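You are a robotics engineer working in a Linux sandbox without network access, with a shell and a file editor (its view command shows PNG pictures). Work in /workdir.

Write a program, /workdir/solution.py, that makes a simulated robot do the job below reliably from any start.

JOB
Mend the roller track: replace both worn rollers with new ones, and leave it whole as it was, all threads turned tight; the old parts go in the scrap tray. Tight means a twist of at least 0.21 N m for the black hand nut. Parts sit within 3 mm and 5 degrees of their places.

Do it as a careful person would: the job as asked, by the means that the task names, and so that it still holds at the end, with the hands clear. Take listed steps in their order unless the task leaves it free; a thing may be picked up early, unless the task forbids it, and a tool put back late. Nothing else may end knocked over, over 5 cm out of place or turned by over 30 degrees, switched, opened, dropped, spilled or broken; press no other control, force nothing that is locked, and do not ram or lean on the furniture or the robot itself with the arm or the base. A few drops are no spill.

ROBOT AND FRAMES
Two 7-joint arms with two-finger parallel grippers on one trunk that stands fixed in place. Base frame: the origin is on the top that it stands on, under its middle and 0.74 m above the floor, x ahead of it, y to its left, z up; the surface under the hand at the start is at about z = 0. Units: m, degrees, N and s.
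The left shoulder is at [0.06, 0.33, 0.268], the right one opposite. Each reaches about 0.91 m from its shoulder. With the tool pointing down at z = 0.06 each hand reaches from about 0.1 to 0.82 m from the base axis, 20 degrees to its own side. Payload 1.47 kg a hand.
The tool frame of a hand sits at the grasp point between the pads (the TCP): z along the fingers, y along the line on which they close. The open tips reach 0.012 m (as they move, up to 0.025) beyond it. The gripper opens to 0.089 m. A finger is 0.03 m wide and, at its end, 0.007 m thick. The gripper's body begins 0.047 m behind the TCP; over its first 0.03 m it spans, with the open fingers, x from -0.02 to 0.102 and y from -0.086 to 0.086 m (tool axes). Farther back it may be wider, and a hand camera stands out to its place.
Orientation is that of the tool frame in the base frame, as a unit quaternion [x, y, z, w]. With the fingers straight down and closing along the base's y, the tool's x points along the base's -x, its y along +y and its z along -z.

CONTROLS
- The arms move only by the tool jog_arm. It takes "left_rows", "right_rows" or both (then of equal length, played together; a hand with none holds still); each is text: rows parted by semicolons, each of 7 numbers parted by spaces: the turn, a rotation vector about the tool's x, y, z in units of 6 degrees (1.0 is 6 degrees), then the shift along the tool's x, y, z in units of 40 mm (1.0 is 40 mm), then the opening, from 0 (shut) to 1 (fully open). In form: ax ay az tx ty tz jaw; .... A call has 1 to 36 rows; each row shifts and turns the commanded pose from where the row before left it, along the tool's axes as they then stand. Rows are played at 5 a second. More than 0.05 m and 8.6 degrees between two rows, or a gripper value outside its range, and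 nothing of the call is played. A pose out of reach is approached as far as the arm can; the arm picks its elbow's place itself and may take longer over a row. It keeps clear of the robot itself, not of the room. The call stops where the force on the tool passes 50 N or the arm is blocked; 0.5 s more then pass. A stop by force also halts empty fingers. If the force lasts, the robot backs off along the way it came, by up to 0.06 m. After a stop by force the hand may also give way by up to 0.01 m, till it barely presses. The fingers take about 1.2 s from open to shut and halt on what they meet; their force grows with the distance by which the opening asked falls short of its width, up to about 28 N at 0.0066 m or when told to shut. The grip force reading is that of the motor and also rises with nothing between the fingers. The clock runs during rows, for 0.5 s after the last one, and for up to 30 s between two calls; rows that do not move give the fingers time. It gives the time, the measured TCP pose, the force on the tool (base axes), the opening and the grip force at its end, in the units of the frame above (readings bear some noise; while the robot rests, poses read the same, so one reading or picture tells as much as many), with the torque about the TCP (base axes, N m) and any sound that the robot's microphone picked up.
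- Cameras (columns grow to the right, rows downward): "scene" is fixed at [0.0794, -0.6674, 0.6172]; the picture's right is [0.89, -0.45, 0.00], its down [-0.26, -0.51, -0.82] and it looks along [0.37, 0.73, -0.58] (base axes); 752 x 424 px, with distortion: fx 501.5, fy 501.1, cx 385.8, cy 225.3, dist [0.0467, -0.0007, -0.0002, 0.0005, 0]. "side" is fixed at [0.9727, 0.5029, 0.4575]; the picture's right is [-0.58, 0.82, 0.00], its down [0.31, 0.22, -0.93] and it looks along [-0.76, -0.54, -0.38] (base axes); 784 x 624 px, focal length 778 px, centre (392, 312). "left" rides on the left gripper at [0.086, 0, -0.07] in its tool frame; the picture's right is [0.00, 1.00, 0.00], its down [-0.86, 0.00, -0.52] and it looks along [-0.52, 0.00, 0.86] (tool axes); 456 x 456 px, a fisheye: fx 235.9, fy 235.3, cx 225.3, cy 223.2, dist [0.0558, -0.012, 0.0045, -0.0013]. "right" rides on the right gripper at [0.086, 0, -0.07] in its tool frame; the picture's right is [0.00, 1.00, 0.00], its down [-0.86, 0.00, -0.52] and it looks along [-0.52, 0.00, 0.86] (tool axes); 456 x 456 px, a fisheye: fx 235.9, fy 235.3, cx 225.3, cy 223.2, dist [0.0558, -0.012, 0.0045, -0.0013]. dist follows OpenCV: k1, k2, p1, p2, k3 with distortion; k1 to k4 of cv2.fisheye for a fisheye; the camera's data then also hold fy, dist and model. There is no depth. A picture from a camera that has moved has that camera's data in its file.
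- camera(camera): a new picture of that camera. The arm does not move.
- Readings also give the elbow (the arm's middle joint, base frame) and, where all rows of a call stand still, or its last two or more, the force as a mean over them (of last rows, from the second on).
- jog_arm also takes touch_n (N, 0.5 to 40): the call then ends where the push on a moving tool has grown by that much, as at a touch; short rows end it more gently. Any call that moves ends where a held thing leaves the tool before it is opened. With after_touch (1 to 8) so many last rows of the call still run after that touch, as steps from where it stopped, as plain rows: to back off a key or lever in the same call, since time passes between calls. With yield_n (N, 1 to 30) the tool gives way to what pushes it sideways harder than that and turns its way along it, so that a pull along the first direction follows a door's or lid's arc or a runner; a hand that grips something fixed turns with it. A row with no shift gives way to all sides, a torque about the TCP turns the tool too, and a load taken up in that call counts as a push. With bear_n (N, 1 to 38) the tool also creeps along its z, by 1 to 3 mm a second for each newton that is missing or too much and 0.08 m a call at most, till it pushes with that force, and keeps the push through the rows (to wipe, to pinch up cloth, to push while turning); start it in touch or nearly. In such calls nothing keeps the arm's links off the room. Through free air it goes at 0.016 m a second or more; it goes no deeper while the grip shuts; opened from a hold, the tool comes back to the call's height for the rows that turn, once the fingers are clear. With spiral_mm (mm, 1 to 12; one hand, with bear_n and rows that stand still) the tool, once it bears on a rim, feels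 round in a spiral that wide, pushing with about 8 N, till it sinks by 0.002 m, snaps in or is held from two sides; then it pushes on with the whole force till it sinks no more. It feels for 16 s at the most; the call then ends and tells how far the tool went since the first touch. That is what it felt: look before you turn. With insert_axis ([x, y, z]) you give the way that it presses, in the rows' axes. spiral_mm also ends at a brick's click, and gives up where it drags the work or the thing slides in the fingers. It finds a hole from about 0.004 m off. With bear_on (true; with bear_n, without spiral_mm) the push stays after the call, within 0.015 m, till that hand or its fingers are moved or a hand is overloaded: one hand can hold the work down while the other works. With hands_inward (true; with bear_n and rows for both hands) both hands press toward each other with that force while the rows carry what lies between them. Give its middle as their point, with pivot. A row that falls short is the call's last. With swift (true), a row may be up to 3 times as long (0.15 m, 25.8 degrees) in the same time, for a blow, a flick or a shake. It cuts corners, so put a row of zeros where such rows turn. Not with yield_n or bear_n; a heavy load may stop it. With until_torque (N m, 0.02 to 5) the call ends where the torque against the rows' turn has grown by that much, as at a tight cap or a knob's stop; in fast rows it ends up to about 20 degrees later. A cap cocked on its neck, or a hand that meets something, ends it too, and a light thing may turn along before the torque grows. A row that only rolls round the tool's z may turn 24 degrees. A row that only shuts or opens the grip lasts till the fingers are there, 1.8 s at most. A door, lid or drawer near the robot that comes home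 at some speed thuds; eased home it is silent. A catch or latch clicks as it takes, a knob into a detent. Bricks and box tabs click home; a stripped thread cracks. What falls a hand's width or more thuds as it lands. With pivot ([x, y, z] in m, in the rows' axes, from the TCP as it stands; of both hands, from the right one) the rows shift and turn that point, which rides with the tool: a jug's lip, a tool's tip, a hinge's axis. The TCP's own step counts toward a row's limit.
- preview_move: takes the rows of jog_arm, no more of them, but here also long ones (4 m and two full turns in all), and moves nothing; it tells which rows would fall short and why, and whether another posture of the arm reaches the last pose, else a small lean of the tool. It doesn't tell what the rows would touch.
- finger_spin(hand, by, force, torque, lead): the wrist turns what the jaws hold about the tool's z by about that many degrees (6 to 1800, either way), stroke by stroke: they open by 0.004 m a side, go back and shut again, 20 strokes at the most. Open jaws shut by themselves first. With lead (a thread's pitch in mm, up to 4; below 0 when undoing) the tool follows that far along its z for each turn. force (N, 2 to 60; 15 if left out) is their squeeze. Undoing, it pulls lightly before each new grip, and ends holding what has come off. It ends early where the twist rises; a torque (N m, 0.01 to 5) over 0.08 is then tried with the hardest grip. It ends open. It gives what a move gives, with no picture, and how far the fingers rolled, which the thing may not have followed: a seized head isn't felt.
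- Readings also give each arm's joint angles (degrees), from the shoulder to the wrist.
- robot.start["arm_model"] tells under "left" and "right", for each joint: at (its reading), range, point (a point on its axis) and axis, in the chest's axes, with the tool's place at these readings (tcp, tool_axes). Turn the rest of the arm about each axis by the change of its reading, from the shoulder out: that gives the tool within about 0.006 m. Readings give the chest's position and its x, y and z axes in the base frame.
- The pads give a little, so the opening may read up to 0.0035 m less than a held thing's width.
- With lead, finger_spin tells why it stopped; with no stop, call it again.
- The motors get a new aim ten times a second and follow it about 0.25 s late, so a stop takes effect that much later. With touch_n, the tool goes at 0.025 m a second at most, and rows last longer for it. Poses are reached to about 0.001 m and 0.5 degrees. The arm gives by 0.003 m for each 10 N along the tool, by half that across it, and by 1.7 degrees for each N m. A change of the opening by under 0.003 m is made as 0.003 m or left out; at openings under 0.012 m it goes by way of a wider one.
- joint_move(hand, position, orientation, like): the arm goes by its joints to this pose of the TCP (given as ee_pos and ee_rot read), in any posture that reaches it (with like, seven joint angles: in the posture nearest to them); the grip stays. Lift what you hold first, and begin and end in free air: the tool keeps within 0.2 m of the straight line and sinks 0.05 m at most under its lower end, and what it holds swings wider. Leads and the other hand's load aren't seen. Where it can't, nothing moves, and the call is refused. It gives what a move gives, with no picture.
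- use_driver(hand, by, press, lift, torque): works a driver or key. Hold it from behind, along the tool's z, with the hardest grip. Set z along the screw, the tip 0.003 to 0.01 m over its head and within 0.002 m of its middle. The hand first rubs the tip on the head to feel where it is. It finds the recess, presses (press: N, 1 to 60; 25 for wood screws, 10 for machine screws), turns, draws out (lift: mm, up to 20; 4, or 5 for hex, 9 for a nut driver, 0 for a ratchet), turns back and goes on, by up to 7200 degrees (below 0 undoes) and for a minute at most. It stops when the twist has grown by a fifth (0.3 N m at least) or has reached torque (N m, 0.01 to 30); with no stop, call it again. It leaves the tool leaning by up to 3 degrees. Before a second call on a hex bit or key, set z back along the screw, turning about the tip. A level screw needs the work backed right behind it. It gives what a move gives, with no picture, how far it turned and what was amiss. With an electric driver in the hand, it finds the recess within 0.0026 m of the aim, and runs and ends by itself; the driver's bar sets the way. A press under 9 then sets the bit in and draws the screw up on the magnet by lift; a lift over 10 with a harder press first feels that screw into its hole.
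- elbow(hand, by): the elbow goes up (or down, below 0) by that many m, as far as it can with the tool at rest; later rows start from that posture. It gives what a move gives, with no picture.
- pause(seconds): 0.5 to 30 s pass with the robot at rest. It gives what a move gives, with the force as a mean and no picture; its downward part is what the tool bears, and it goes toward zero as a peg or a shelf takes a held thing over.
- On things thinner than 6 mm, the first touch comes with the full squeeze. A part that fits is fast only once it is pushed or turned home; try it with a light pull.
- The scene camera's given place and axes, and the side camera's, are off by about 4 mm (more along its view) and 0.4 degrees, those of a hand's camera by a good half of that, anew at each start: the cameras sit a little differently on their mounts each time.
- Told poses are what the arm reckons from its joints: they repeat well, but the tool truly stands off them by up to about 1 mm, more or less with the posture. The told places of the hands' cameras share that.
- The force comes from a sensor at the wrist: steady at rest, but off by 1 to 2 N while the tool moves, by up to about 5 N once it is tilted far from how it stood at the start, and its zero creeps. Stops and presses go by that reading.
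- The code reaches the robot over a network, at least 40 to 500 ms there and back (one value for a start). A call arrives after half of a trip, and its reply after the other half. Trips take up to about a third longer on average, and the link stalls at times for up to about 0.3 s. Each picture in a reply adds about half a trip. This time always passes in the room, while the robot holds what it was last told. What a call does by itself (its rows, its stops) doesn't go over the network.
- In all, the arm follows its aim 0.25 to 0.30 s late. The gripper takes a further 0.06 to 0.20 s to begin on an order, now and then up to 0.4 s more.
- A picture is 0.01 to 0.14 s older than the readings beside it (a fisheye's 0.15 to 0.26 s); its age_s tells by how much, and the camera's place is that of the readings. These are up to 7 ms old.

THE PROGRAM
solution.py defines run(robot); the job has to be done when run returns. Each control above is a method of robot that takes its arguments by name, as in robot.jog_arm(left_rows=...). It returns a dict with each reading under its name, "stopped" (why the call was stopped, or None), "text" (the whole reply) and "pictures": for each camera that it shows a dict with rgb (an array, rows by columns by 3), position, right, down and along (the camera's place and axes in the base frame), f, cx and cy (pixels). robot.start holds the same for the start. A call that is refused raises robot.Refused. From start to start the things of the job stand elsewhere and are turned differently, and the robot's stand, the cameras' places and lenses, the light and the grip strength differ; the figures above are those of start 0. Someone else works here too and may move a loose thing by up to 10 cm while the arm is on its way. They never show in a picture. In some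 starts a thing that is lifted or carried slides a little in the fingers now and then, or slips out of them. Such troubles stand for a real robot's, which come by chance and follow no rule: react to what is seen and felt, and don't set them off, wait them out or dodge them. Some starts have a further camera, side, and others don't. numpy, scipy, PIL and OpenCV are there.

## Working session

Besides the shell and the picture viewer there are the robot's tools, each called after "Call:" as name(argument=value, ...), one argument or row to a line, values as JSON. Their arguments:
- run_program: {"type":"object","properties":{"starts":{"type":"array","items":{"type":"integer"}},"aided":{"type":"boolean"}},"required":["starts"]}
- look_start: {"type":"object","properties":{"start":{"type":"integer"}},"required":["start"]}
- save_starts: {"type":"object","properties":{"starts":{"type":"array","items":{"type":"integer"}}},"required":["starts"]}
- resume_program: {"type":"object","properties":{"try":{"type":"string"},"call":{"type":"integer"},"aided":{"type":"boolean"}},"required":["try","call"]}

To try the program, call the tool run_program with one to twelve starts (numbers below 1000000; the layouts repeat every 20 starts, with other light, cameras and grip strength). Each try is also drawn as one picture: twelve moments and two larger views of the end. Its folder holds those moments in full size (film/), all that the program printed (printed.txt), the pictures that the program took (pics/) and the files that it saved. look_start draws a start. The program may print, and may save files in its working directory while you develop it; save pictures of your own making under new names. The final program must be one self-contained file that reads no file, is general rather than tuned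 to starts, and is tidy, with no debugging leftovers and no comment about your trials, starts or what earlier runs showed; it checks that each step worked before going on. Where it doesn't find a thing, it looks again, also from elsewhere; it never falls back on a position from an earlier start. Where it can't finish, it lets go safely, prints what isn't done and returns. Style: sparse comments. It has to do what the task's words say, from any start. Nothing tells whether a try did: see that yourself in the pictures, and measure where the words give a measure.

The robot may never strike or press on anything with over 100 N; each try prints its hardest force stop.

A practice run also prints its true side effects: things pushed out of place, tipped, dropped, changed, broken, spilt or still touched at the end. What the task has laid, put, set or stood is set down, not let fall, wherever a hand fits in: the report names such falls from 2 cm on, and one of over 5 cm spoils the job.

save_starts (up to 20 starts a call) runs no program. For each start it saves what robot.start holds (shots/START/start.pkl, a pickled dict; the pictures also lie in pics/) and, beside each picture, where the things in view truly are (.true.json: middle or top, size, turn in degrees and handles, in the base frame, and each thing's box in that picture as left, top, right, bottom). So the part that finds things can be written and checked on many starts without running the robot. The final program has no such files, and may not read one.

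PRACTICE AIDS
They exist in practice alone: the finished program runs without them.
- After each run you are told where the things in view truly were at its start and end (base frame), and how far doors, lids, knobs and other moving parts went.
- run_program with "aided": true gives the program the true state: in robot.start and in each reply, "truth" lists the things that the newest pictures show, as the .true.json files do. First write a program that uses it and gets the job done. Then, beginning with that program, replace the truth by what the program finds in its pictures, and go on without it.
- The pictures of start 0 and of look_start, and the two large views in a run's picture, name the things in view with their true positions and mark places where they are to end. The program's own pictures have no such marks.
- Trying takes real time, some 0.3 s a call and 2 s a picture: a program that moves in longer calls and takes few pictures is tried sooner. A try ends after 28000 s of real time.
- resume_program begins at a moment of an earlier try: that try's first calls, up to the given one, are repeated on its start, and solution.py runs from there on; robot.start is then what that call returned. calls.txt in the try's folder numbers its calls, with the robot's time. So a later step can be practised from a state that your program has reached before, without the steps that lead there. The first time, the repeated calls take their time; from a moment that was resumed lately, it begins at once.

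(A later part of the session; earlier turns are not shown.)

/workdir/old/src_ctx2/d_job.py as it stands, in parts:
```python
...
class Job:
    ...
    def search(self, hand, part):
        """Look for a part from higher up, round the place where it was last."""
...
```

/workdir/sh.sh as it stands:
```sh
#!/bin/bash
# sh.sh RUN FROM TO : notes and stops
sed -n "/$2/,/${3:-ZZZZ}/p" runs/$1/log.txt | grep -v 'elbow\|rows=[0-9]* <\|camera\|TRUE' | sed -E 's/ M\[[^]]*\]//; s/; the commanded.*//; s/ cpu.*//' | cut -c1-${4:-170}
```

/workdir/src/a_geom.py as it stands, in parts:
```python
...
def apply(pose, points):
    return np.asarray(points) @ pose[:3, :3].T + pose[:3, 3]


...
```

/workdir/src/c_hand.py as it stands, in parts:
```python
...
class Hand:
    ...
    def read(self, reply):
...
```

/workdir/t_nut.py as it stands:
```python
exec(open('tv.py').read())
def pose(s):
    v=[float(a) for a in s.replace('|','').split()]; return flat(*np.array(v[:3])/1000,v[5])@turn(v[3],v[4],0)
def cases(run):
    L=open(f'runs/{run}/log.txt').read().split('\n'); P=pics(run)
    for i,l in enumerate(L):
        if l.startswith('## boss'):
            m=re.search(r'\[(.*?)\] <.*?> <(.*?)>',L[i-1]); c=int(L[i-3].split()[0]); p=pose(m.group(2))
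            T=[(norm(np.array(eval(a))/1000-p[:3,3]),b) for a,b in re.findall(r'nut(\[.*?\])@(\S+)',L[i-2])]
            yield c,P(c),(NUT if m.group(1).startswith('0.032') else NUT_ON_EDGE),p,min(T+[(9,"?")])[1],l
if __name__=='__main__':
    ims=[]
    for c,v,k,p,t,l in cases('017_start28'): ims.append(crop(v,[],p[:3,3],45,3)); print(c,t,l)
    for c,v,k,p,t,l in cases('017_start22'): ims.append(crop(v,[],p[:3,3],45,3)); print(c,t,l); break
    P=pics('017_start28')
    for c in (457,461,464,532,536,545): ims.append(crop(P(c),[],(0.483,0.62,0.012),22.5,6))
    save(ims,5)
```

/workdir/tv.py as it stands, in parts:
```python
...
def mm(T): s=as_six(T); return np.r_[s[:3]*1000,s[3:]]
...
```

Call:
resume_program(
  try="018_start0",
  call=105,
  aided=true,
)

```text
start 0: the program ran to its end; ended at 1591 s after 469 calls; force stops 0; side effects: none; picture: runs/021_start0/film.png
truly, at the start (base frame, m): orange roller middle [0.33, 0.18, 0.046], turned -90.0 degrees; orange roller middle [0.437, 0.354, 0.025], turned -120.0 degrees; orange roller middle [0.33, 0.076, 0.046], turned -90.0 degrees; orange roller middle [0.407, 0.302, 0.025], turned -120.0 degrees; orange roller middle [0.33, -0.028, 0.046], turned -90.0 degrees; orange roller middle [0.33, -0.08, 0.046], turned -90.0 degrees; white guide rail middle [0.271, 0.05, 0.064], turned -90.0 degrees; white guide rail middle [0.389, 0.05, 0.064], turned -90.0 degrees; yellow sensor bridge middle [0.33, 0.05, 0.089], turned -90.0 degrees; black hand nut middle [0.271, 0.05, 0.094], turned -90.0 degrees; black hand nut middle [0.389, 0.05, 0.094], turned -90.0 degrees; worn roller middle [0.33, 0.128, 0.046], turned -90.0 degrees; worn roller middle [0.33, 0.024, 0.046], turned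 -90.0 degrees; scrap top [0.247, -0.226, 0.004], turned -85.0 degrees; leaflet middle [0.614, -0.054, 0.133], turned -88.0 degrees; scrap tray middle [0.247, -0.226, 0.018], turned -85.0 degrees
truly, at the end (base frame, m): orange roller middle [0.33, 0.18, 0.046], turned -90.0 degrees; orange roller middle [0.33, 0.024, 0.046], turned -90.0 degrees; orange roller middle [0.33, 0.076, 0.046], turned -90.0 degrees; orange roller middle [0.33, 0.128, 0.046], turned -90.0 degrees; orange roller middle [0.33, -0.028, 0.046], turned -90.0 degrees; orange roller middle [0.33, -0.08, 0.046], turned -90.0 degrees; white guide rail middle [0.271, 0.051, 0.064], turned -90.0 degrees; white guide rail middle [0.389, 0.05, 0.064], turned -90.0 degrees; yellow sensor bridge middle [0.33, 0.049, 0.089], turned -90.0 degrees; black hand nut middle [0.271, 0.05, 0.094], turned -131.0 degrees; black hand nut middle [0.389, 0.05, 0.094], turned -120.0 degrees; worn roller middle [0.25, -0.253, 0.018], turned -85.0 degrees; worn roller middle [0.245, -0.199, 0.018], turned -85.0 degrees; scrap top [0.247, -0.226, 0.004], turned -85.0 degrees
While trying to fit the near rail: the near rail is not upright
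The track is mended.
```

```bash
cd /workdir && ./sh.sh 021_start0 STEP 'STEP take off the far'; ./sh.sh 021_start0 'STEP fit the near rail' 'STEP fit the bridge'; echo ======; ./sh.sh 018_start3 'STEP fit the first' 'STEP fit the second'; echo =====;  ./sh.sh 018_start10 'STEP fit the bridge' 'STEP tighten'
```

```text
## STEP take off the near rail at call 105
## candidate [0.300 0.018] 0.945 <416.5 231.3 60.0 | 0.0 0.0 -54.0> <406.0 234.4 47.1 | -0.0 2.5 -55.4> 0.643
## candidate [0.300 0.018] 0.881 <376.5 251.3 10.0 | 0.0 0.0 -54.0> <385.9 242.4 19.5 | -0.0 3.4 -55.6> 1.000
111 [547] l jog_ar ft_rows=15,touch_n=4.0 <386.8 240.9 84.6 | -0.0 3.5 -55.4> F[-0.4, 0.3, 0.3] w0.0356 g0 q[ -8 152 -35]  
## locate near rail [0.300 0.018] <385.9 242.4 19.5 | -0.0 3.4 -55.6> <394.1 235.7 26.4 | -0.2 7.0 -57.2> 1.000
115 [553] l jog_ar ft_rows=13,touch_n=4.0 <395.7 233.2 90.6 | 0.1 7.1 -57.2> F[-0.3, 0.2, 0.2] w0.0356 g0 q[ -5 147 -34]  
## locate near rail [0.300 0.018] <394.1 235.7 26.4 | -0.2 7.0 -57.2> <394.5 235.5 26.9 | -0.2 6.8 -57.2> 1.000
119 [557] l jog_ar ft_rows=8,touch_n=4.0 <395.3 232.9 47.0 | 0.1 6.7 -57.1> F[-0.2, 0.4, -0.3] w0.0356 g0 q[  1 149 -33]  
## in hand near rail <-0.1 0.0 -20.0 | 0.0 0.0 0.0> <1.0 -0.7 -19.7 | 0.0 0.2 -0.1> 0.967
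##    level <2.1 -0.8 -20.0 | -0.0 0.0 -0.1> 1.000
129 [569] l jog_ar ft_rows=8,touch_n=3.0 <529.8 441.9 38.0 | 0.1 -0.2 -69.9> F[-0.4, 0.5, -1.2] w0.018 g28 q[ 22 126 -93]  
130 [571] l jog_ar ft_rows=9,touch_n=3.0 <530.4 442.0 29.1 | 0.2 -0.3 -69.9> F[-0.8, -0.2, 1.0] w0.018 g28 q[ 23 125 -93] stopped in row 7 (left hand): TOUCH
## down near rail <0.3 0.3 0.1 | 0.2 -0.3 0.0>
## STEP take off the far rail at call 132
## STEP find the worn rollers at call 153
## orange [1.000 1.000 0.000 1.000 0.000 1.000]
## STEP scrap the first worn roller at call 159
163 [616] l jog_ar ft_rows=7,touch_n=4.0 <329.8 23.7 59.2 | -0.0 -0.2 0.3> F[-0.4, 0.2, 0.1] w0.0464 g0 q[  7 142  53]  
## tray <248.3 -225.7 34.4 | 0.0 0.0 5.4> [0.931 0.160 0.408 0.737]
## lanes [0.744 0.853]
172 [629] l jog_ar ft_rows=7,touch_n=3.0 <245.1 -197.8 41.5 | 0.0 0.0 5.0> F[-0.3, 0.0, -1.1] w0.0276 g28 q[ 34 106  89]  
173 [631] l jog_ar ft_rows=10,touch_n=3.0 <245.6 -198.5 31.3 | 0.0 0.0 5.0> F[-0.4, 0.4, 0.3] w0.0276 g28 q[ 36 106  90] stopped in row 8 (left hand): TOUCH
## down first worn roller <0.4 -0.6 0.1 | 0.0 0.0 -0.3>
## tray <248.4 -226.3 34.8 | 0.0 0.0 5.3> [0.968 0.000 0.100 0.800]
## tray <248.2 -225.7 34.4 | 0.0 0.0 5.4> [0.987 0.427 0.427 0.618]
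## floor 0.884
## STEP scrap the second worn roller at call 181
185 [647] l jog_ar ft_rows=8,touch_n=4.0 <329.3 128.4 59.2 | -0.1 -0.1 0.2> F[-0.4, 0.0, 0.3] w0.0464 g0 q[ -6 156  38]  
## tray <248.0 -226.0 34.6 | 0.0 0.0 5.4> [0.930 0.100 0.395 0.712]
## lanes [0.710 0.476]
194 [661] l jog_ar ft_rows=8,touch_n=3.0 <250.3 -253.5 40.9 | 0.0 0.1 5.3> F[-0.2, 0.1, -0.9] w0.0276 g28 q[41 91 83]  
195 [663] l jog_ar ft_rows=10,touch_n=3.0 <250.5 -253.5 31.0 | 0.0 0.0 5.3> F[-0.1, 0.0, 0.2] w0.0276 g28 q[42 91 83] stopped in row 8 (left hand): TOUCH
## down second worn roller <0.3 0.3 0.2 | 0.0 0.0 -0.1>
## tray <248.1 -226.1 34.6 | 0.0 0.0 5.4> [0.970 0.000 0.033 0.800]
## tray <248.3 -225.9 34.5 | 0.0 0.0 5.4> [0.974 0.400 0.135 0.579]
## floor 0.778
## STEP fit the first new roller at call 203
## locate first new roller [0.094 0.028] <436.0 352.0 25.0 | 0.0 0.0 -30.0> <437.4 354.3 24.6 | 0.0 -0.0 -30.0> 0.841
211 [683] l jog_ar ft_rows=8,touch_n=4.0 <437.7 355.0 37.3 | 0.3 -0.1 -30.0> F[-0.2, 0.2, 0.1] w0.0456 g0 q[  6 148 -38]  
## in hand first new roller <-0.0 0.0 -12.7 | 0.0 0.0 0.0> <1.2 -0.2 -12.2 | -0.0 0.5 -0.3> 0.869
##    level <-0.3 -0.2 -12.7 | -0.0 -0.0 -0.3> 0.762
223 [702] l jog_ar ft_rows=16,touch_n=3.0 <330.8 23.9 58.5 | -0.2 -0.1 0.5> F[-0.5, 0.7, 0.4] w0.0276 g28 q[  6 142  50] stopped in row 16 (left hand): TOUCH
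## insert first new roller 0 <0.2 -0.3 -0.2 | -0.2 -0.1 0.0>
## seated first new roller <0.1 -0.1 0.0 | -0.0 -0.1 0.2> 0.793
## STEP fit the second new roller at call 227
## locate second new roller [0.094 0.028] <406.0 300.0 25.0 | 0.0 0.0 -30.0> <406.8 301.0 24.9 | 0.0 -0.0 -30.0> 0.841
235 [715] l jog_ar ft_rows=8,touch_n=4.0 <406.7 300.5 38.1 | 0.2 0.1 -30.0> F[-0.6, 0.3, 0.0] w0.0456 g0 q[  0 154 -25]  
## in hand second new roller <-0.1 0.0 -13.2 | 0.0 0.0 0.0> <-0.6 -0.4 -13.3 | 0.0 -0.2 -0.2> 0.758
##    level <-0.3 -0.3 -13.2 | 0.0 0.0 -0.2> 0.825
245 [730] l jog_ar ft_rows=16,touch_n=3.0 <331.0 128.0 59.1 | 0.0 0.1 0.5> F[-0.7, 0.5, 0.7] w0.0276 g28 q[ -5 156  37] stopped in row 16 (left hand): TOUCH
## insert second new roller 0 <0.5 -0.3 -0.1 | 0.0 0.1 0.2>
## seated second new roller <0.5 -0.1 0.0 | -0.0 -0.1 0.1> 0.780
## STEP fit the far rail at call 249
## locate far rail [0.300 0.018] <320.0 560.0 9.0 | 0.0 0.0 -40.0> <321.6 559.3 8.4 | 0.0 -0.1 -39.8> 1.000
257 [744] l jog_ar ft_rows=8,touch_n=4.0 <321.9 559.5 28.1 | 0.0 -0.1 -39.8> F[-0.5, 0.1, 0.3] w0.0356 g0 q[ -9 154 -66]  
## in hand far rail <-0.2 0.0 -19.7 | 0.0 0.0 0.0> <-0.3 -0.5 -20.0 | 0.0 -0.8 0.0> 1.000
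##    level <-0.1 -0.5 -19.7 | 0.0 0.0 -0.0> 1.000
270 [765] l jog_ar ft_rows=26,touch_n=3.0 <390.0 50.1 83.8 | -0.3 -0.2 -90.0> F[-1.2, 0.6, 0.8] w0.018 g28 q[  7 136 -52] stopped in row 26 (left hand): TOUCH
## insert far rail 0 <0.3 0.3 0.1 | -0.3 -0.0 -0.1>
## seated far rail <0.5 0.1 0.0 | -0.0 0.0 -0.2> 0.925
## STEP fit the near rail at call 274
## locate near rail [0.300 0.018] <530.0 440.0 9.0 | 0.0 0.0 -70.0> <530.4 441.3 9.2 | -0.0 0.0 -70.0> 1.000
282 [778] l jog_ar ft_rows=7,touch_n=4.0 <531.1 441.1 28.3 | 0.1 0.1 -70.0> F[-0.7, 0.4, 0.1] w0.0356 g0 q[  26  125 -100]  
## in hand near rail <-0.4 0.0 -18.8 | 0.0 0.0 0.0> <1.1 0.0 -18.1 | -0.0 -0.1 -0.1> 0.967
##    level <0.6 0.0 -18.8 | -0.0 -0.0 -0.1> 0.933
292 [794] l jog_ar ft_rows=8,touch_n=3.0 <590.1 424.8 37.5 | 0.1 -0.1 110.2> F[-0.7, 0.1, -1.4] w0.018 g28 q[ 43 109  71]  
293 [796] l jog_ar ft_rows=9,touch_n=3.0 <590.2 425.3 28.0 | 0.0 0.2 110.4> F[-0.9, 0.3, 0.2] w0.018 g28 q[ 44 109  70] stopped in row 8 (left hand): TOUCH
## down near rail <0.8 -0.3 0.2 | 0.0 0.2 0.3>
## locate near rail [0.300 0.018] <590.0 425.0 9.0 | 0.0 0.0 110.0> <590.4 423.4 9.3 | -0.0 0.1 110.2> 1.000
300 [804] l jog_ar ft_rows=7,touch_n=4.0 <590.8 423.0 35.5 | -0.2 -0.1 110.2> F[-0.5, 0.2, -0.1] w0.0356 g0 q[ 43 110  72]  
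306 [814] l jog_ar ft_rows=17,touch_n=3.0 <568.6 414.3 31.5 | -59.8 0.1 110.2> F[-0.7, 0.5, 0.5] w0.018 g28 q[ 68 136 -13] stopped in row 13 (left hand): TOUCH
## candidate [0.300 0.018] 0.941 <594.0 428.4 20.0 | 0.0 0.0 110.0> <595.8 424.7 9.5 | 0.0 -0.6 109.5> 1.000
## candidate [0.300 0.018] 0.987 <596.0 424.4 10.0 | 0.0 0.0 110.0> <595.7 425.1 8.9 | 0.0 -0.2 109.5> 1.000
## candidate [0.300 0.018] 0.774 <580.0 464.4 60.0 | 0.0 0.0 110.0> <584.0 454.8 40.6 | -0.0 3.1 109.4> 0.912
315 [836] l jog_ar ft_rows=17,touch_n=4.0 <596.1 425.5 73.2 | 0.2 -0.4 109.5> F[-1.0, 0.3, 0.0] w0.0356 g0 q[ 50 106  67]  
## locate near rail [0.300 0.018] <595.7 425.1 8.9 | 0.0 -0.2 109.5> <596.1 425.8 8.0 | 0.0 0.6 109.4> 1.000
319 [841] l jog_ar ft_rows=8,touch_n=4.0 <595.7 426.5 27.1 | -0.1 0.5 109.5> F[-0.9, 0.0, -0.1] w0.0356 g0 q[ 54 107  64]  
## in hand near rail <-0.6 0.0 -19.2 | 0.0 0.0 0.0> <1.6 0.0 -18.2 | -0.0 -0.5 -0.0> 1.000
##    level <-3.3 -0.0 -19.2 | -0.0 0.0 -0.1> 0.933
327 [850] l jog_ar ft_rows=8,touch_n=3.0 <589.1 427.4 37.8 | -0.1 -0.1 110.0> F[-1.0, 0.1, -1.1] w0.018 g27 q[ 52 108  64]  
328 [852] l jog_ar ft_rows=9,touch_n=3.0 <589.7 428.5 27.0 | -0.1 0.2 110.1> F[-0.4, 0.5, 0.5] w0.018 g28 q[ 53 108  64] stopped in row 8 (left hand): TOUCH
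## down near rail <0.1 -0.9 -1.2 | -0.1 0.2 0.1>
## locate near rail [0.300 0.018] <590.0 425.0 9.0 | 0.0 0.0 110.0> <589.7 426.3 9.1 | -0.0 0.0 110.0> 1.000
335 [859] l jog_ar ft_rows=7,touch_n=4.0 <589.3 426.2 35.2 | 0.2 -0.1 110.0> F[-0.5, 0.1, -0.1] w0.0356 g0 q[ 52 108  65]  
341 [869] l jog_ar ft_rows=17,touch_n=3.0 <568.5 419.0 31.6 | -60.1 0.0 109.9> F[-0.7, 0.2, 0.4] w0.018 g28 q[ 72 137  -9] stopped in row 13 (left hand): TOUCH
## candidate [0.300 0.018] 0.925 <595.7 436.1 20.0 | 0.0 0.0 108.0> <598.1 430.6 9.1 | -0.0 -0.4 108.7> 1.000
## candidate [0.300 0.018] 0.967 <597.7 432.1 10.0 | 0.0 0.0 108.0> <598.0 430.8 8.5 | -0.0 -0.0 108.7> 1.000
## candidate [0.300 0.018] 0.771 <581.7 472.1 60.0 | 0.0 0.0 108.0> <586.2 460.5 40.4 | 0.0 3.2 108.5> 0.897
350 [890] l jog_ar ft_rows=17,touch_n=4.0 <598.1 430.8 73.0 | -0.1 0.1 108.7> F[-0.8, 0.3, 0.0] w0.036 g0 q[ 50 106  65]  
## locate near rail [0.300 0.018] <598.0 430.8 8.5 | -0.0 -0.0 108.7> <598.2 431.2 8.1 | -0.0 0.5 108.7> 1.000
354 [894] l jog_ar ft_rows=8,touch_n=4.0 <597.9 431.0 27.7 | 0.3 0.5 108.6> F[-0.9, 0.5, 0.0] w0.036 g0 q[ 54 106  63]  
## in hand near rail <0.4 0.0 -19.7 | 0.0 0.0 0.0> <3.1 -0.1 -18.2 | 0.0 -0.4 -0.0> 1.000
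##    level <-2.9 -0.1 -19.7 | 0.0 -0.0 -0.0> 0.933
362 [903] l jog_ar ft_rows=8,touch_n=3.0 <589.5 427.3 38.1 | 0.1 -0.2 110.0> F[-0.8, 0.3, -1.1] w0.018 g28 q[ 53 108  64]  
363 [905] l jog_ar ft_rows=9,touch_n=3.0 <589.4 428.3 27.5 | 0.1 0.3 110.0> F[-0.5, 0.0, 0.3] w0.018 g28 q[ 53 108  64] stopped in row 8 (left hand): TOUCH
## down near rail <0.4 -0.7 -1.2 | 0.1 0.3 -0.1>
## locate near rail [0.300 0.018] <590.0 425.0 9.0 | 0.0 0.0 110.0> <588.8 427.6 9.2 | -0.0 0.1 109.9> 1.000
370 [913] l jog_ar ft_rows=7,touch_n=4.0 <589.1 427.3 35.9 | 0.2 -0.0 110.0> F[-0.9, 0.2, 0.1] w0.0356 g0 q[ 53 108  64]  
376 [922] l jog_ar ft_rows=17,touch_n=3.0 <567.0 418.7 31.8 | -60.1 -0.1 109.8> F[-0.7, 0.4, -0.8] w0.018 g28 q[ 72 137  -9] stopped in row 13 (left hand): TOUCH
## candidate [0.300 0.018] 0.961 <592.5 431.0 20.0 | 0.0 0.0 110.0> <593.9 427.9 10.4 | 0.0 -0.7 109.9> 1.000
## candidate [0.300 0.018] 0.994 <594.5 427.0 10.0 | 0.0 0.0 110.0> <593.8 428.2 9.4 | 0.0 -0.3 109.9> 1.000
## candidate [0.300 0.018] 0.769 <576.5 469.0 60.0 | 0.0 0.0 110.0> <582.1 457.6 41.8 | -0.0 2.6 109.8> 0.912
385 [942] l jog_ar ft_rows=17,touch_n=4.0 <593.9 428.3 72.7 | -0.0 -0.6 110.0> F[-0.5, 0.1, 0.0] w0.0356 g0 q[ 50 107  66]  
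## locate near rail [0.300 0.018] <593.8 428.2 9.4 | 0.0 -0.3 109.9> <594.1 428.6 8.7 | 0.0 0.1 109.9> 1.000
## TROUBLE fit the near rail the near rail is not upright
## STEP fit the near rail at call 388
## locate near rail [0.300 0.018] <594.1 428.6 8.7 | 0.0 0.1 109.9> <593.9 428.8 8.9 | 0.0 0.1 109.9> 1.000
394 [952] l jog_ar ft_rows=7,touch_n=4.0 <593.3 428.3 27.3 | 0.0 0.0 109.7> F[-0.6, 0.2, 0.2] w0.0356 g0 q[ 31 111  94]  
## in hand near rail <0.3 0.0 -18.6 | 0.0 0.0 0.0> <2.3 -0.2 -17.8 | 0.0 0.0 -0.1> 0.900
##    level <1.9 -0.2 -18.6 | 0.0 0.0 -0.1> 0.900
402 [961] l jog_ar ft_rows=7,touch_n=3.0 <590.3 422.6 36.8 | 0.0 0.0 110.2> F[-0.7, 0.4, -1.2] w0.018 g28 q[ 29 112  96]  
403 [963] l jog_ar ft_rows=9,touch_n=3.0 <591.0 423.0 27.4 | 0.0 0.2 110.2> F[-1.2, 0.4, 0.6] w0.018 g28 q[ 30 112  96] stopped in row 8 (left hand): TOUCH
## down near rail <-0.3 -0.5 -0.2 | 0.0 0.2 0.1>
## locate near rail [0.300 0.018] <590.0 425.0 9.0 | 0.0 0.0 110.0> <590.6 423.7 9.3 | -0.0 0.1 110.1> 1.000
410 [971] l jog_ar ft_rows=7,touch_n=4.0 <590.6 423.3 35.8 | 0.0 0.2 110.2> F[-0.5, 0.1, -0.3] w0.0356 g0 q[ 29 112  96]  
416 [981] l jog_ar ft_rows=17,touch_n=3.0 <567.9 416.4 31.5 | -59.8 -0.2 109.9> F[-0.8, -0.5, 0.7] w0.018 g28 q[ 51 146 120] stopped in row 13 (left hand): TOUCH
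## candidate [0.300 0.018] 0.959 <592.6 434.0 20.0 | 0.0 0.0 110.0> <596.1 425.0 9.4 | 0.0 -0.7 109.8> 1.000
## candidate [0.300 0.018] 0.993 <596.6 424.0 10.0 | 0.0 0.0 110.0> <596.0 425.2 9.2 | 0.0 -0.5 109.8> 1.000
## candidate [0.300 0.018] 0.769 <580.6 466.0 60.0 | 0.0 0.0 110.0> <584.3 454.8 41.1 | -0.0 2.6 109.7> 0.897
425 [1000] l jog_ar ft_rows=17,touch_n=4.0 <595.2 425.6 72.9 | -0.1 -0.6 110.0> F[-0.2, 0.1, -0.1] w0.0356 g0 q[ 41 108  73]  
## locate near rail [0.300 0.018] <596.0 425.2 9.2 | 0.0 -0.5 109.8> <596.1 425.7 8.7 | 0.0 0.3 109.8> 1.000
429 [1005] l jog_ar ft_rows=7,touch_n=4.0 <596.9 426.3 27.7 | -0.1 0.1 109.8> F[-0.6, 0.0, -0.1] w0.0356 g0 q[ 45 108  70]  
## in hand near rail <-0.3 0.0 -19.2 | 0.0 0.0 0.0> <1.4 0.2 -18.6 | -0.0 0.0 -0.2> 0.933
##    level <1.3 0.1 -19.2 | -0.0 -0.0 -0.2> 0.900
437 [1013] l jog_ar ft_rows=7,touch_n=3.0 <590.3 424.3 37.7 | -0.2 0.1 110.0> F[-0.8, 0.1, -1.3] w0.018 g28 q[ 43 110  70]  
438 [1015] l jog_ar ft_rows=9,touch_n=3.0 <590.5 423.9 27.9 | -0.2 0.1 110.4> F[-1.2, 0.0, 0.9] w0.018 g28 q[ 44 110  70] stopped in row 8 (left hand): TOUCH
## down near rail <0.1 0.1 -0.3 | -0.2 0.1 0.2>
## locate near rail [0.300 0.018] <590.0 425.0 9.0 | 0.0 0.0 110.0> <590.3 423.8 9.2 | 0.0 0.1 110.3> 1.000
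445 [1023] l jog_ar ft_rows=8,touch_n=4.0 <590.3 424.3 35.1 | 0.3 0.1 110.4> F[-0.4, 0.1, -0.1] w0.0356 g0 q[ 43 109  71]  
451 [1034] l jog_ar ft_rows=17,touch_n=3.0 <569.5 415.8 31.5 | -59.8 0.1 110.1> F[-0.7, 0.0, 0.0] w0.018 g28 q[ 70 136 -12] stopped in row 14 (left hand): TOUCH
## candidate [0.300 0.018] 0.932 <610.3 437.7 20.0 | 0.0 0.0 110.0> <613.5 432.7 8.2 | 0.0 0.1 110.3> 1.000
## candidate [0.300 0.018] 0.966 <614.3 431.7 10.0 | 0.0 0.0 110.0> <613.5 432.7 8.2 | 0.0 0.1 110.3> 1.000
## candidate [0.300 0.018] 0.761 <594.3 471.7 60.0 | 0.0 0.0 110.0> <599.2 461.4 41.3 | 0.0 2.8 110.0> 0.882
460 [1054] l jog_ar ft_rows=17,touch_n=4.0 <613.3 433.0 73.2 | 0.2 -0.0 110.4> F[-0.3, 0.0, -0.3] w0.036 g0 q[ 52 102  68]  
## locate near rail [0.300 0.018] <613.5 432.7 8.2 | 0.0 0.1 110.3> <614.0 433.1 9.0 | 0.0 0.2 110.2> 0.996
464 [1058] l jog_ar ft_rows=8,touch_n=4.0 <614.1 433.7 28.6 | -0.2 0.4 110.4> F[-0.6, 0.2, 0.0] w0.036 g0 q[ 56 102  65]  
## in hand near rail <-0.4 0.0 -19.5 | 0.0 0.0 0.0> <-0.7 -0.6 -19.7 | 0.0 -1.2 0.0> 0.982
##    level <-0.8 -0.6 -19.5 | -0.0 -0.0 0.0> 0.895
475 [1077] l jog_ar ft_rows=26,touch_n=3.0 <271.7 49.0 121.2 | 0.1 -0.1 -90.0> F[-0.5, 0.1, -1.6] w0.018 g28 q[ 48 146 -77] stopped in row 6 (left hand): TOUCH
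## insert near rail 0 <0.3 0.0 37.7 | 0.1 0.1 -0.1>
476 [1087] l jog_ar ft_rows=3,bear_n=8,iral_mm=3 <270.8 50.8 82.7 | 0.5 -0.6 -90.0> F[-0.1, -0.9, -0.9] w0.018 g28 q[ 46 148 -79] stopped in row 3 (left hand): it sank an
477 [1088] l jog_ar ft_rows=2,touch_n=3.0 <270.7 50.8 82.7 | 0.5 -0.8 -90.0> F[-0.5, 0.1, -0.1] w0.018 g28 q[ 46 148 -79] stopped in row 2 (left hand): TOUCH
## insert near rail 1 <-1.7 -1.0 -0.8 | 0.5 -0.6 -0.1>
## seated near rail <-0.5 -0.7 0.0 | 0.0 -0.1 -0.3> 0.934
## STEP fit the bridge at call 481
## locate bridge [0.156 0.032] <395.0 635.0 6.0 | 0.0 0.0 -60.0> <394.3 634.6 4.6 | 0.0 -0.2 -59.8> 0.971
489 [1103] l jog_ar ft_rows=8,touch_n=4.0 <394.0 634.3 25.9 | 0.3 0.0 -59.6> F[-0.3, 0.0, 0.1] w0.0496 g0 q[-20 132 -89]  
## in hand bridge <-0.2 0.0 -21.6 | 0.0 0.0 0.0> <-0.5 -0.4 -21.2 | 0.0 -0.0 -0.3> 0.911
##    level <-0.8 -0.4 -21.6 | -0.0 -0.0 -0.3> 0.912
500 [1118] l jog_ar ft_rows=17,touch_n=3.0 <331.1 50.4 120.8 | -0.1 -0.3 0.3> F[-0.7, 0.2, -1.6] w0.032 g28 q[ 54 138   3] stopped in row 7 (left hand): TOUCH
## insert bridge 0 <0.3 0.1 20.2 | -0.1 -0.3 0.0>
501 [1137] l jog_ar ft_rows=3,bear_n=8,iral_mm=3 <330.1 49.8 98.8 | -0.3 -0.9 -0.8> F[-5.5, 4.8, 9.1] w0.032 g28 q[ 52 140   2]  ['the left tool went since the first touc
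502 [1138] l jog_ar ft_rows=2,touch_n=3.0 <329.9 49.8 98.8 | -0.3 -0.9 -0.8> F[-0.9, 1.6, 0.7] w0.032 g28 q[ 52 140   2] stopped in row 2 (left hand): TOUCH
< truncated lines 154-183 >
...-0.0 0.0 -70.0> 1.000
282 [778] l jog_ar ft_rows=7,touch_n=4.0 <531.1 441.1 28.3 | 0.1 0.1 -70.0> F[-0.7, 0.4, 0.1] w0.0356 g0 q[  26  125 -100]  
## in hand near rail <-0.4 0.0 -18.8 | 0.0 0.0 0.0> <1.1 0.0 -18.1 | -0.0 -0.1 -0.1> 0.967
##    level <0.6 0.0 -18.8 | -0.0 -0.0 -0.1> 0.933
292 [794] l jog_ar ft_rows=8,touch_n=3.0 <590.1 424.8 37.5 | 0.1 -0.1 110.2> F[-0.7, 0.1, -1.4] w0.018 g28 q[ 43 109  71]  
293 [796] l jog_ar ft_rows=9,touch_n=3.0 <590.2 425.3 28.0 | 0.0 0.2 110.4> F[-0.9, 0.3, 0.2] w0.018 g28 q[ 44 109  70] stopped in row 8 (left hand): TOUCH
## down near rail <0.8 -0.3 0.2 | 0.0 0.2 0.3>
## locate near rail [0.300 0.018] <590.0 425.0 9.0 | 0.0 0.0 110.0> <590.4 423.4 9.3 | -0.0 0.1 110.2> 1.000
300 [804] l jog_ar ft_rows=7,touch_n=4.0 <590.8 423.0 35.5 | -0.2 -0.1 110.2> F[-0.5, 0.2, -0.1] w0.0356 g0 q[ 43 110  72]  
306 [814] l jog_ar ft_rows=17,touch_n=3.0 <568.6 414.3 31.5 | -59.8 0.1 110.2> F[-0.7, 0.5, 0.5] w0.018 g28 q[ 68 136 -13] stopped in row 13 (left hand): TOUCH
## candidate [0.300 0.018] 0.941 <594.0 428.4 20.0 | 0.0 0.0 110.0> <595.8 424.7 9.5 | 0.0 -0.6 109.5> 1.000
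## candidate [0.300 0.018] 0.987 <596.0 424.4 10.0 | 0.0 0.0 110.0> <595.7 425.1 8.9 | 0.0 -0.2 109.5> 1.000
## candidate [0.300 0.018] 0.774 <580.0 464.4 60.0 | 0.0 0.0 110.0> <584.0 454.8 40.6 | -0.0 3.1 109.4> 0.912
315 [836] l jog_ar ft_rows=17,touch_n=4.0 <596.1 425.5 73.2 | 0.2 -0.4 109.5> F[-1.0, 0.3, 0.0] w0.0356 g0 q[ 50 106  67]  
## locate near rail [0.300 0.018] <595.7 425.1 8.9 | 0.0 -0.2 109.5> <596.1 425.8 8.0 | 0.0 0.6 109.4> 1.000
319 [841] l jog_ar ft_rows=8,touch_n=4.0 <595.7 426.5 27.1 | -0.1 0.5 109.5> F[-0.9, 0.0, -0.1] w0.0356 g0 q[ 54 107  64]  
## in hand near rail <-0.6 0.0 -19.2 | 0.0 0.0 0.0> <1.6 0.0 -18.2 | -0.0 -0.5 -0.0> 1.000
##    level <-3.3 -0.0 -19.2 | -0.0 0.0 -0.1> 0.933
327 [850] l jog_ar ft_rows=8,touch_n=3.0 <589.1 427.4 37.8 | -0.1 -0.1 110.0> F[-1.0, 0.1, -1.1] w0.018 g27 q[ 52 108  64]  
328 [852] l jog_ar ft_rows=9,touch_n=3.0 <589.7 428.5 27.0 | -0.1 0.2 110.1> F[-0.4, 0.5, 0.5] w0.018 g28 q[ 53 108  64] stopped in row 8 (left hand): TOUCH
## down near rail <0.1 -0.9 -1.2 | -0.1 0.2 0.1>
## locate near rail [0.300 0.018] <590.0 425.0 9.0 | 0.0 0.0 110.0> <589.7 426.3 9.1 | -0.0 0.0 110.0> 1.000
335 [859] l jog_ar ft_rows=7,touch_n=4.0 <589.3 426.2 35.2 | 0.2 -0.1 110.0> F[-0.5, 0.1, -0.1] w0.0356 g0 q[ 52 108  65]  
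341 [869] l jog_ar ft_rows=17,touch_n=3.0 <568.5 419.0 31.6 | -60.1 0.0 109.9> F[-0.7, 0.2, 0.4] w0.018 g28 q[ 72 137  -9] stopped in row 13 (left hand): TOUCH
## candidate [0.300 0.018] 0.925 <595.7 436.1 20.0 | 0.0 0.0 108.0> <598.1 430.6 9.1 | -0.0 -0.4 108.7> 1.000
## candidate [0.300 0.018] 0.967 <597.7 432.1 10.0 | 0.0 0.0 108.0> <598.0 430.8 8.5 | -0.0 -0.0 108.7> 1.000
## candidate [0.300 0.018] 0.771 <581.7 472.1 60.0 | 0.0 0.0 108.0> <586.2 460.5 40.4 | 0.0 3.2 108.5> 0.897
350 [890] l jog_ar ft_rows=17,touch_n=4.0 <598.1 430.8 73.0 | -0.1 0.1 108.7> F[-0.8, 0.3, 0.0] w0.036 g0 q[ 50 106  65]  
## locate near rail [0.300 0.018] <598.0 430.8 8.5 | -0.0 -0.0 108.7> <598.2 431.2 8.1 | -0.0 0.5 108.7> 1.000
354 [894] l jog_ar ft_rows=8,touch_n=4.0 <597.9 431.0 27.7 | 0.3 0.5 108.6> F[-0.9, 0.5, 0.0] w0.036 g0 q[ 54 106  63]  
## in hand near rail <0.4 0.0 -19.7 | 0.0 0.0 0.0> <3.1 -0.1 -18.2 | 0.0 -0.4 -0.0> 1.000
##    level <-2.9 -0.1 -19.7 | 0.0 -0.0 -0.0> 0.933
362 [903] l jog_ar ft_rows=8,touch_n=3.0 <589.5 427.3 38.1 | 0.1 -0.2 110.0> F[-0.8, 0.3, -1.1] w0.018 g28 q[ 53 108  64]  
363 [905] l jog_ar ft_rows=9,touch_n=3.0 <589.4 428.3 27.5 | 0.1 0.3 110.0> F[-0.5, 0.0, 0.3] w0.018 g28 q[ 53 108  64] stopped in row 8 (left hand): TOUCH
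## down near rail <0.4 -0.7 -1.2 | 0.1 0.3 -0.1>
## locate near rail [0.300 0.018] <590.0 425.0 9.0 | 0.0 0.0 110.0> <588.8 427.6 9.2 | -0.0 0.1 109.9> 1.000
370 [913] l jog_ar ft_rows=7,touch_n=4.0 <589.1 427.3 35.9 | 0.2 -0.0 110.0> F[-0.9, 0.2, 0.1] w0.0356 g0 q[ 53 108  64]  
376 [922] l jog_ar ft_rows=17,touch_n=3.0 <567.0 418.7 31.8 | -60.1 -0.1 109.8> F[-0.7, 0.4, -0.8] w0.018 g28 q[ 72 137  -9] stopped in row 13 (left hand): TOUCH
## candidate [0.300 0.018] 0.961 <592.5 431.0 20.0 | 0.0 0.0 110.0> <593.9 427.9 10.4 | 0.0 -0.7 109.9> 1.000
## candidate [0.300 0.018] 0.994 <594.5 427.0 10.0 | 0.0 0.0 110.0> <593.8 428.2 9.4 | 0.0 -0.3 109.9> 1.000
## candidate [0.300 0.018] 0.769 <576.5 469.0 60.0 | 0.0 0.0 110.0> <582.1 457.6 41.8 | -0.0 2.6 109.8> 0.912
385 [942] l jog_ar ft_rows=17,touch_n=4.0 <593.9 428.3 72.7 | -0.0 -0.6 110.0> F[-0.5, 0.1, 0.0] w0.0356 g0 q[ 50 107  66]  
## locate near rail [0.300 0.018] <593.8 428.2 9.4 | 0.0 -0.3 109.9> <594.1 428.6 8.7 | 0.0 0.1 109.9> 1.000
## TROUBLE fit the near rail the near rail is not upright
## STEP fit the near rail at call 388
## locate near rail [0.300 0.018] <594.1 428.6 8.7 | 0.0 0.1 109.9> <593.9 428.8 8.9 | 0.0 0.1 109.9> 1.000
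394 [952] l jog_ar ft_rows=7,touch_n=4.0 <593.3 428.3 27.3 | 0.0 0.0 109.7> F[-0.6, 0.2, 0.2] w0.0356 g0 q[ 31 111  94]  
## in hand near rail <0.3 0.0 -18.6 | 0.0 0.0 0.0> <2.3 -0.2 -17.8 | 0.0 0.0 -0.1> 0.900
##    level <1.9 -0.2 -18.6 | 0.0 0.0 -0.1> 0.900
402 [961] l jog_ar ft_rows=7,touch_n=3.0 <590.3 422.6 36.8 | 0.0 0.0 110.2> F[-0.7, 0.4, -1.2] w0.018 g28 q[ 29 112  96]  
403 [963] l jog_ar ft_rows=9,touch_n=3.0 <591.0 423.0 27.4 | 0.0 0.2 110.2> F[-1.2, 0.4, 0.6] w0.018 g28 q[ 30 112  96] stopped in row 8 (left hand): TOUCH
## down near rail <-0.3 -0.5 -0.2 | 0.0 0.2 0.1>
## locate near rail [0.300 0.018] <590.0 425.0 9.0 | 0.0 0.0 110.0> <590.6 423.7 9.3 | -0.0 0.1 110.1> 1.000
410 [971] l jog_ar ft_rows=7,touch_n=4.0 <590.6 423.3 35.8 | 0.0 0.2 110.2> F[-0.5, 0.1, -0.3] w0.0356 g0 q[ 29 112  96]  
416 [981] l jog_ar ft_rows=17,touch_n=3.0 <567.9 416.4 31.5 | -59.8 -0.2 109.9> F[-0.8, -0.5, 0.7] w0.018 g28 q[ 51 146 120] stopped in row 13 (left hand): TOUCH
## candidate [0.300 0.018] 0.959 <592.6 434.0 20.0 | 0.0 0.0 110.0> <596.1 425.0 9.4 | 0.0 -0.7 109.8> 1.000
## candidate [0.300 0.018] 0.993 <596.6 424.0 10.0 | 0.0 0.0 110.0> <596.0 425.2 9.2 | 0.0 -0.5 109.8> 1.000
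## candidate [0.300 0.018] 0.769 <580.6 466.0 60.0 | 0.0 0.0 110.0> <584.3 454.8 41.1 | -0.0 2.6 109.7> 0.897
425 [1000] l jog_ar ft_rows=17,touch_n=4.0 <595.2 425.6 72.9 | -0.1 -0.6 110.0> F[-0.2, 0.1, -0.1] w0.0356 g0 q[ 41 108  73]  
## locate near rail [0.300 0.018] <596.0 425.2 9.2 | 0.0 -0.5 109.8> <596.1 425.7 8.7 | 0.0 0.3 109.8> 1.000
429 [1005] l jog_ar ft_rows=7,touch_n=4.0 <596.9 426.3 27.7 | -0.1 0.1 109.8> F[-0.6, 0.0, -0.1] w0.0356 g0 q[ 45 108  70]  
## in hand near rail <-0.3 0.0 -19.2 | 0.0 0.0 0.0> <1.4 0.2 -18.6 | -0.0 0.0 -0.2> 0.933
##    level <1.3 0.1 -19.2 | -0.0 -0.0 -0.2> 0.900
437 [1013] l jog_ar ft_rows=7,touch_n=3.0 <590.3 424.3 37.7 | -0.2 0.1 110.0> F[-0.8, 0.1, -1.3] w0.018 g28 q[ 43 110  70]  
438 [1015] l jog_ar ft_rows=9,touch_n=3.0 <590.5 423.9 27.9 | -0.2 0.1 110.4> F[-1.2, 0.0, 0.9] w0.018 g28 q[ 44 110  70] stopped in row 8 (left hand): TOUCH
## down near rail <0.1 0.1 -0.3 | -0.2 0.1 0.2>
## locate near rail [0.300 0.018] <590.0 425.0 9.0 | 0.0 0.0 110.0> <590.3 423.8 9.2 | 0.0 0.1 110.3> 1.000
445 [1023] l jog_ar ft_rows=8,touch_n=4.0 <590.3 424.3 35.1 | 0.3 0.1 110.4> F[-0.4, 0.1, -0.1] w0.0356 g0 q[ 43 109  71]  
451 [1034] l jog_ar ft_rows=17,touch_n=3.0 <569.5 415.8 31.5 | -59.8 0.1 110.1> F[-0.7, 0.0, 0.0] w0.018 g28 q[ 70 136 -12] stopped in row 14 (left hand): TOUCH
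## candidate [0.300 0.018] 0.932 <610.3 437.7 20.0 | 0.0 0.0 110.0> <613.5 432.7 8.2 | 0.0 0.1 110.3> 1.000
## candidate [0.300 0.018] 0.966 <614.3 431.7 10.0 | 0.0 0.0 110.0> <613.5 432.7 8.2 | 0.0 0.1 110.3> 1.000
## candidate [0.300 0.018] 0.761 <594.3 471.7 60.0 | 0.0 0.0 110.0> <599.2 461.4 41.3 | 0.0 2.8 110.0> 0.882
460 [1054] l jog_ar ft_rows=17,touch_n=4.0 <613.3 433.0 73.2 | 0.2 -0.0 110.4> F[-0.3, 0.0, -0.3] w0.036 g0 q[ 52 102  68]  
## locate near rail [0.300 0.018] <613.5 432.7 8.2 | 0.0 0.1 110.3> <614.0 433.1 9.0 | 0.0 0.2 110.2> 0.996
464 [1058] l jog_ar ft_rows=8,touch_n=4.0 <614.1 433.7 28.6 | -0.2 0.4 110.4> F[-0.6, 0.2, 0.0] w0.036 g0 q[ 56 102  65]  
## in hand near rail <-0.4 0.0 -19.5 | 0.0 0.0 0.0> <-0.7 -0.6 -19.7 | 0.0 -1.2 0.0> 0.982
##    level <-0.8 -0.6 -19.5 | -0.0 -0.0 0.0> 0.895
475 [1077] l jog_ar ft_rows=26,touch_n=3.0 <271.7 49.0 121.2 | 0.1 -0.1 -90.0> F[-0.5, 0.1, -1.6] w0.018 g28 q[ 48 146 -77] stopped in row 6 (left hand): TOUCH
## insert near rail 0 <0.3 0.0 37.7 | 0.1 0.1 -0.1>
476 [1087] l jog_ar ft_rows=3,bear_n=8,iral_mm=3 <270.8 50.8 82.7 | 0.5 -0.6 -90.0> F[-0.1, -0.9, -0.9] w0.018 g28 q[ 46 148 -79] stopped in row 3 (left hand): it sank an
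477 [1088] l jog_ar ft_rows=2,touch_n=3.0 <270.7 50.8 82.7 | 0.5 -0.8 -90.0> F[-0.5, 0.1, -0.1] w0.018 g28 q[ 46 148 -79] stopped in row 2 (left hand): TOUCH
## insert near rail 1 <-1.7 -1.0 -0.8 | 0.5 -0.6 -0.1>
## seated near rail <-0.5 -0.7 0.0 | 0.0 -0.1 -0.3> 0.934
## STEP fit the bridge at call 481
======
## STEP fit the first new roller at call 199
## locate first new roller [0.094 0.028] <416.0 340.0 25.0 | 0.0 0.0 -6.0> <418.2 342.0 24.7 | 0.0 0.0 -4.3> 0.817
206 [696] l jog_ar ft_rows=7,touch_n=4.0 <417.8 342.1 37.5 | 0.3 0.0 -4.2> F[-0.1, 0.4, -0.2] w0.046 g0 q[  2 152  -7]  
## in hand first new roller <0.4 0.0 -12.9 | 0.0 0.0 0.0> <-8.4 -0.0 -15.4 | 0.0 -3.1 0.1> 0.774
215 [709] l jog_ar ft_rows=16,touch_n=3.0 <389.6 24.2 81.4 | -0.1 2.6 0.2> F[-0.2, 0.1, -0.5] w0.0276 g28 q[ 10 130  40] stopped in row 5 (left hand): TOUCH
## insert first new roller 0 <-0.7 -0.3 20.5 | -0.1 -0.4 0.2>
216 [726] l jog_ar ft_rows=3,bear_n=8,iral_mm=3 <390.0 23.2 78.4 | -0.4 1.2 1.4> F[-3.5, -2.8, 6.9] w0.0276 g28 q[ 10 131  43]  ['the left tool went since the first touch
217 [728] l jog_ar ft_rows=11,touch_n=3.0 <390.1 23.2 78.1 | -0.3 1.0 1.5> F[-0.5, -0.1, 0.3] w0.0276 g28 q[ 10 132  43] stopped in row 2 (left hand): TOUCH
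## insert first new roller 1 <-0.1 -1.3 17.2 | -0.4 -2.0 1.4>
218 [745] l jog_ar ft_rows=3,bear_n=8,iral_mm=3 <389.1 22.3 75.1 | -0.9 -1.9 3.1> F[-2.8, -6.0, 7.9] w0.0276 g28 q[ 10 134  48]  ['the left tool went since the first touc
219 [746] l jog_ar ft_rows=10,touch_n=3.0 <389.1 22.3 74.8 | -0.7 -1.9 3.1> F[-0.4, 0.1, 0.2] w0.0276 g28 q[ 10 134  48] stopped in row 2 (left hand): TOUCH
## insert first new roller 2 <-0.9 -2.2 13.8 | -0.9 -5.0 3.1>
220 [763] l jog_ar ft_rows=3,bear_n=8,iral_mm=3 <388.5 19.8 71.0 | -0.8 -5.6 6.2> F[0.0, 0.1, 7.1] w0.0276 g28 q[  9 136  57]  ['the left tool went since the first touch:
221 [764] l jog_ar ft_rows=8,touch_n=3.0 <388.5 20.7 71.7 | -0.6 -5.4 6.5> F[1.9, 0.1, 0.2] w0.0276 g29 q[  9 136  57] stopped in row 2 (left hand): TOUCH
## insert first new roller 3 <-1.3 -3.8 10.7 | -1.0 -8.4 6.4>
## in hand first new roller <-8.4 -0.0 -15.4 | 0.0 -3.1 0.1> <-10.4 -0.1 -15.5 | -0.0 -8.5 0.3> 0.738
230 [774] l jog_ar ft_rows=16,touch_n=3.0 <393.1 24.4 80.8 | -0.2 8.5 -0.2> F[-1.2, 0.8, 1.3] w0.0276 g28 q[ 14 125  35] stopped in row 6 (left hand): TOUCH
## insert first new roller 0 <-2.7 -0.1 20.9 | -0.2 -0.0 -0.1>
231 [791] l jog_ar ft_rows=3,bear_n=8,iral_mm=3 <391.8 26.1 76.8 | -0.5 7.3 -2.9> F[0.1, 0.2, 6.0] w0.0276 g28 q[ 13 127  33]  ['the left tool went since the first touch:
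232 [792] l jog_ar ft_rows=11,touch_n=3.0 <390.5 26.4 77.0 | -0.3 7.7 -2.9> F[-0.8, -0.2, 0.1] w0.0276 g27 q[ 13 126  34] stopped in row 2 (left hand): TOUCH
## insert first new roller 1 <-4.7 1.9 16.7 | 0.1 -0.8 -2.8>
233 [810] l jog_ar ft_rows=3,bear_n=8,iral_mm=3 <390.9 28.5 73.8 | -0.8 6.4 -6.1> F[3.0, -2.8, 6.7] w0.0276 g28 q[ 13 128  31]  ['the left tool went since the first touch
234 [811] l jog_ar ft_rows=10,touch_n=3.0 <391.0 28.7 73.6 | -1.0 6.0 -6.6> F[-0.2, -0.1, 0.3] w0.0276 g28 q[ 13 128  30] stopped in row 3 (left hand): TOUCH
## insert first new roller 2 <-3.7 4.2 13.4 | -0.0 -2.4 -6.5>
235 [821] l jog_ar ft_rows=3,bear_n=8,iral_mm=3 <390.9 27.7 71.2 | -1.4 4.2 -4.4> F[0.1, 0.8, -1.0] w0.0276 g28 q[ 12 130  33] stopped in row 3 (left hand): it sank and b
236 [823] l jog_ar ft_rows=8,touch_n=3.0 <391.1 27.2 70.8 | -1.4 4.1 -4.5> F[-0.6, 0.6, 0.5] w0.0276 g28 q[ 12 130  33] stopped in row 2 (left hand): TOUCH
## insert first new roller 3 <-3.2 2.7 10.7 | -0.7 -4.4 -4.4>
## TROUBLE fit the first new roller the first new roller does not go into its seat
## in hand first new roller <-10.4 -0.1 -15.5 | -0.0 -8.5 0.3> <0.0 0.3 -10.2 | 0.1 -12.8 0.0> 0.906
243 [837] l jog_ar ft_rows=9,touch_n=3.0 <531.6 647.9 33.9 | 0.1 13.1 -50.3> F[-0.8, 0.5, -1.4] w0.0276 g28 q[ 40 102 -85]  
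244 [839] l jog_ar ft_rows=9,touch_n=3.0 <532.0 647.5 27.6 | 0.0 13.0 -50.3> F[-0.8, 1.0, 0.3] w0.0276 g28 q[ 40 102 -85] stopped in row 5 (left hand): TOUCH
## down first new roller <0.1 0.2 3.8 | 0.1 0.1 -0.2>
## STEP fit the first new roller at call 247
## locate first new roller [0.094 0.028] <530.0 650.0 14.0 | 0.0 0.0 -50.0> <531.7 649.9 14.0 | 0.0 -0.0 -50.4> 0.805
253 [850] l jog_ar ft_rows=8,touch_n=4.0 <531.8 650.4 26.7 | 0.0 0.0 -50.3> F[-0.5, 0.5, 0.3] w0.0456 g0 q[ 36 104 -92]  
## in hand first new roller <0.3 0.0 -12.6 | 0.0 0.0 0.0> <1.7 0.2 -12.3 | -0.0 0.3 0.1> 0.651
##    level <0.4 0.2 -12.6 | -0.0 0.0 0.1> 0.778
265 [872] l jog_ar ft_rows=16,touch_n=3.0 <380.5 24.1 58.4 | 0.1 -0.0 0.1> F[-0.1, 0.1, 0.4] w0.0276 g28 q[ 14 134  53] stopped in row 16 (left hand): TOUCH
## insert first new roller 0 <0.8 -0.2 -0.2 | 0.1 -0.0 0.1>
## seated first new roller <0.8 0.1 0.0 | 0.0 0.0 0.1> 0.768
## STEP fit the second new roller at call 269
=====
## STEP fit the bridge at call 305
## locate bridge [0.156 0.032] <305.0 605.0 6.0 | 0.0 0.0 0.0> <304.4 605.0 5.6 | 0.0 0.2 0.2> 1.000
313 [876] l jog_ar ft_rows=8,touch_n=4.0 <305.4 605.6 35.0 | 0.0 0.2 0.1> F[-0.8, -0.3, 1.2] w0.0497 g0 q[  4 150 -50] stopped in row 8 (left hand): TOUCH
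## TROUBLE fit the bridge something is in the way of the fingers at the bridge
## STEP fit the bridge at call 314
## locate bridge [0.156 0.032] <304.4 605.0 5.6 | 0.0 0.2 0.2> <315.8 614.2 5.4 | 0.0 0.2 0.0> 0.058
## candidate [0.156 0.032] 0.458 <262.4 595.0 80.0 | 0.0 0.0 -3.1> <242.2 594.6 8.1 | -0.0 -0.5 0.1> 0.875
## candidate [0.156 0.032] 0.797 <242.4 595.0 10.0 | 0.0 0.0 -0.0> <238.7 594.3 0.7 | 0.0 1.8 0.1> 0.981
325 [896] l jog_ar ft_rows=18,touch_n=4.0 <288.6 594.3 64.7 | -0.1 1.9 0.3> F[-0.2, 0.0, 0.2] w0.0497 g0 q[ -4 152 -44]  
## locate bridge [0.156 0.032] <238.7 594.3 0.7 | 0.0 1.8 0.1> <239.8 594.1 4.5 | 0.0 0.1 0.1> 0.918
331 [903] l jog_ar ft_rows=7,touch_n=4.0 <239.9 593.8 25.4 | -0.1 0.2 0.1> F[0.0, -0.2, 0.0] w0.0497 g0 q[ -2 160 -54]  
## in hand bridge <-0.1 0.0 -21.0 | 0.0 0.0 0.0> <1.1 0.4 -20.2 | -0.0 0.0 0.1> 0.924
##    level <0.6 0.4 -21.0 | 0.0 -0.0 0.1> 0.837
342 [922] l jog_ar ft_rows=17,touch_n=3.0 <380.2 51.0 98.9 | -0.1 -0.3 -0.3> F[-0.5, -0.2, -1.5] w0.0321 g28 q[  4 137  45] stopped in row 17 (left hand): TOUCH
## insert bridge 0 <0.2 0.4 -1.2 | -0.1 -0.1 -0.2>
## seated bridge <0.7 0.4 0.0 | 0.0 -0.1 -0.5> 0.923
## STEP tighten the near nut at call 346
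```

```bash
cd /workdir && cat > t_slide.py <<'E'
exec(open('t_nut.py').read().split("if __name__")[0])
def note(*a): pass
def held_cases(pattern='runs/0[12]*/log.txt'):
  for f in sorted(glob.glob(pattern)):
    L=open(f).read().split('\n')
    for i,l in enumerate(L):
        if l.startswith('## in hand') and 'TRUE' in L[i-1]:
            name=re.search('nut|bridge|rail|roller',l).group(0)
            a,b=[pose(x) for x in re.findall('<(.*?)>',l)]; H=pose(re.search('<(.*?)>',L[i-2]).group(1))
            fin=pose(re.search('<(.*?)>',L[i+1]).group(1)) if 'level' in L[i+1] else b
            T=[(np.array(eval(p))/1000,t) for p,t in re.findall(name+r'(\[.*?\])@(\S+)',L[i-1])]
            if not T: continue
            p,t=min(T,key=lambda q:norm(q[0]-H[:3,3]))
            loc=apply(inv(H),p)-(0,0,0.01 if name=='bridge' else 0)
            if norm(loc)>0.05: continue
            yield f.split('/')[1],int(L[i-2].split()[0]),name,a,fin,loc,t,float(l.split()[-1])
if __name__=='__main__':
  n=0
  for run,c,name,a,fin,loc,t,s in held_cases():
    n+=1
    if norm(loc-a[:3,3])>0.0025 or norm(loc-fin[:3,3])>0.002: print(run,c,name,'grip',mm(a)[[0,2]].round(1),'fit',mm(fin)[[0,1,2,4]].round(1),'true',(loc*1000).round(1),t,s)
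  print(n)
E
python3 t_slide.py | cut -c1-150 | tail -45
```

```text
Traceback (most recent call last):
  File "/workdir/t_slide.py", line 19, in <module>
    for run,c,name,a,fin,loc,t,s in held_cases():
                                    ~~~~~~~~~~^^
  File "/workdir/t_slide.py", line 9, in held_cases
    a,b=[pose(x) for x in re.findall('<(.*?)>',l)]; H=pose(re.search('<(.*?)>',L[i-2]).group(1))
    ^^^
ValueError: too many values to unpack (expected 2)
```

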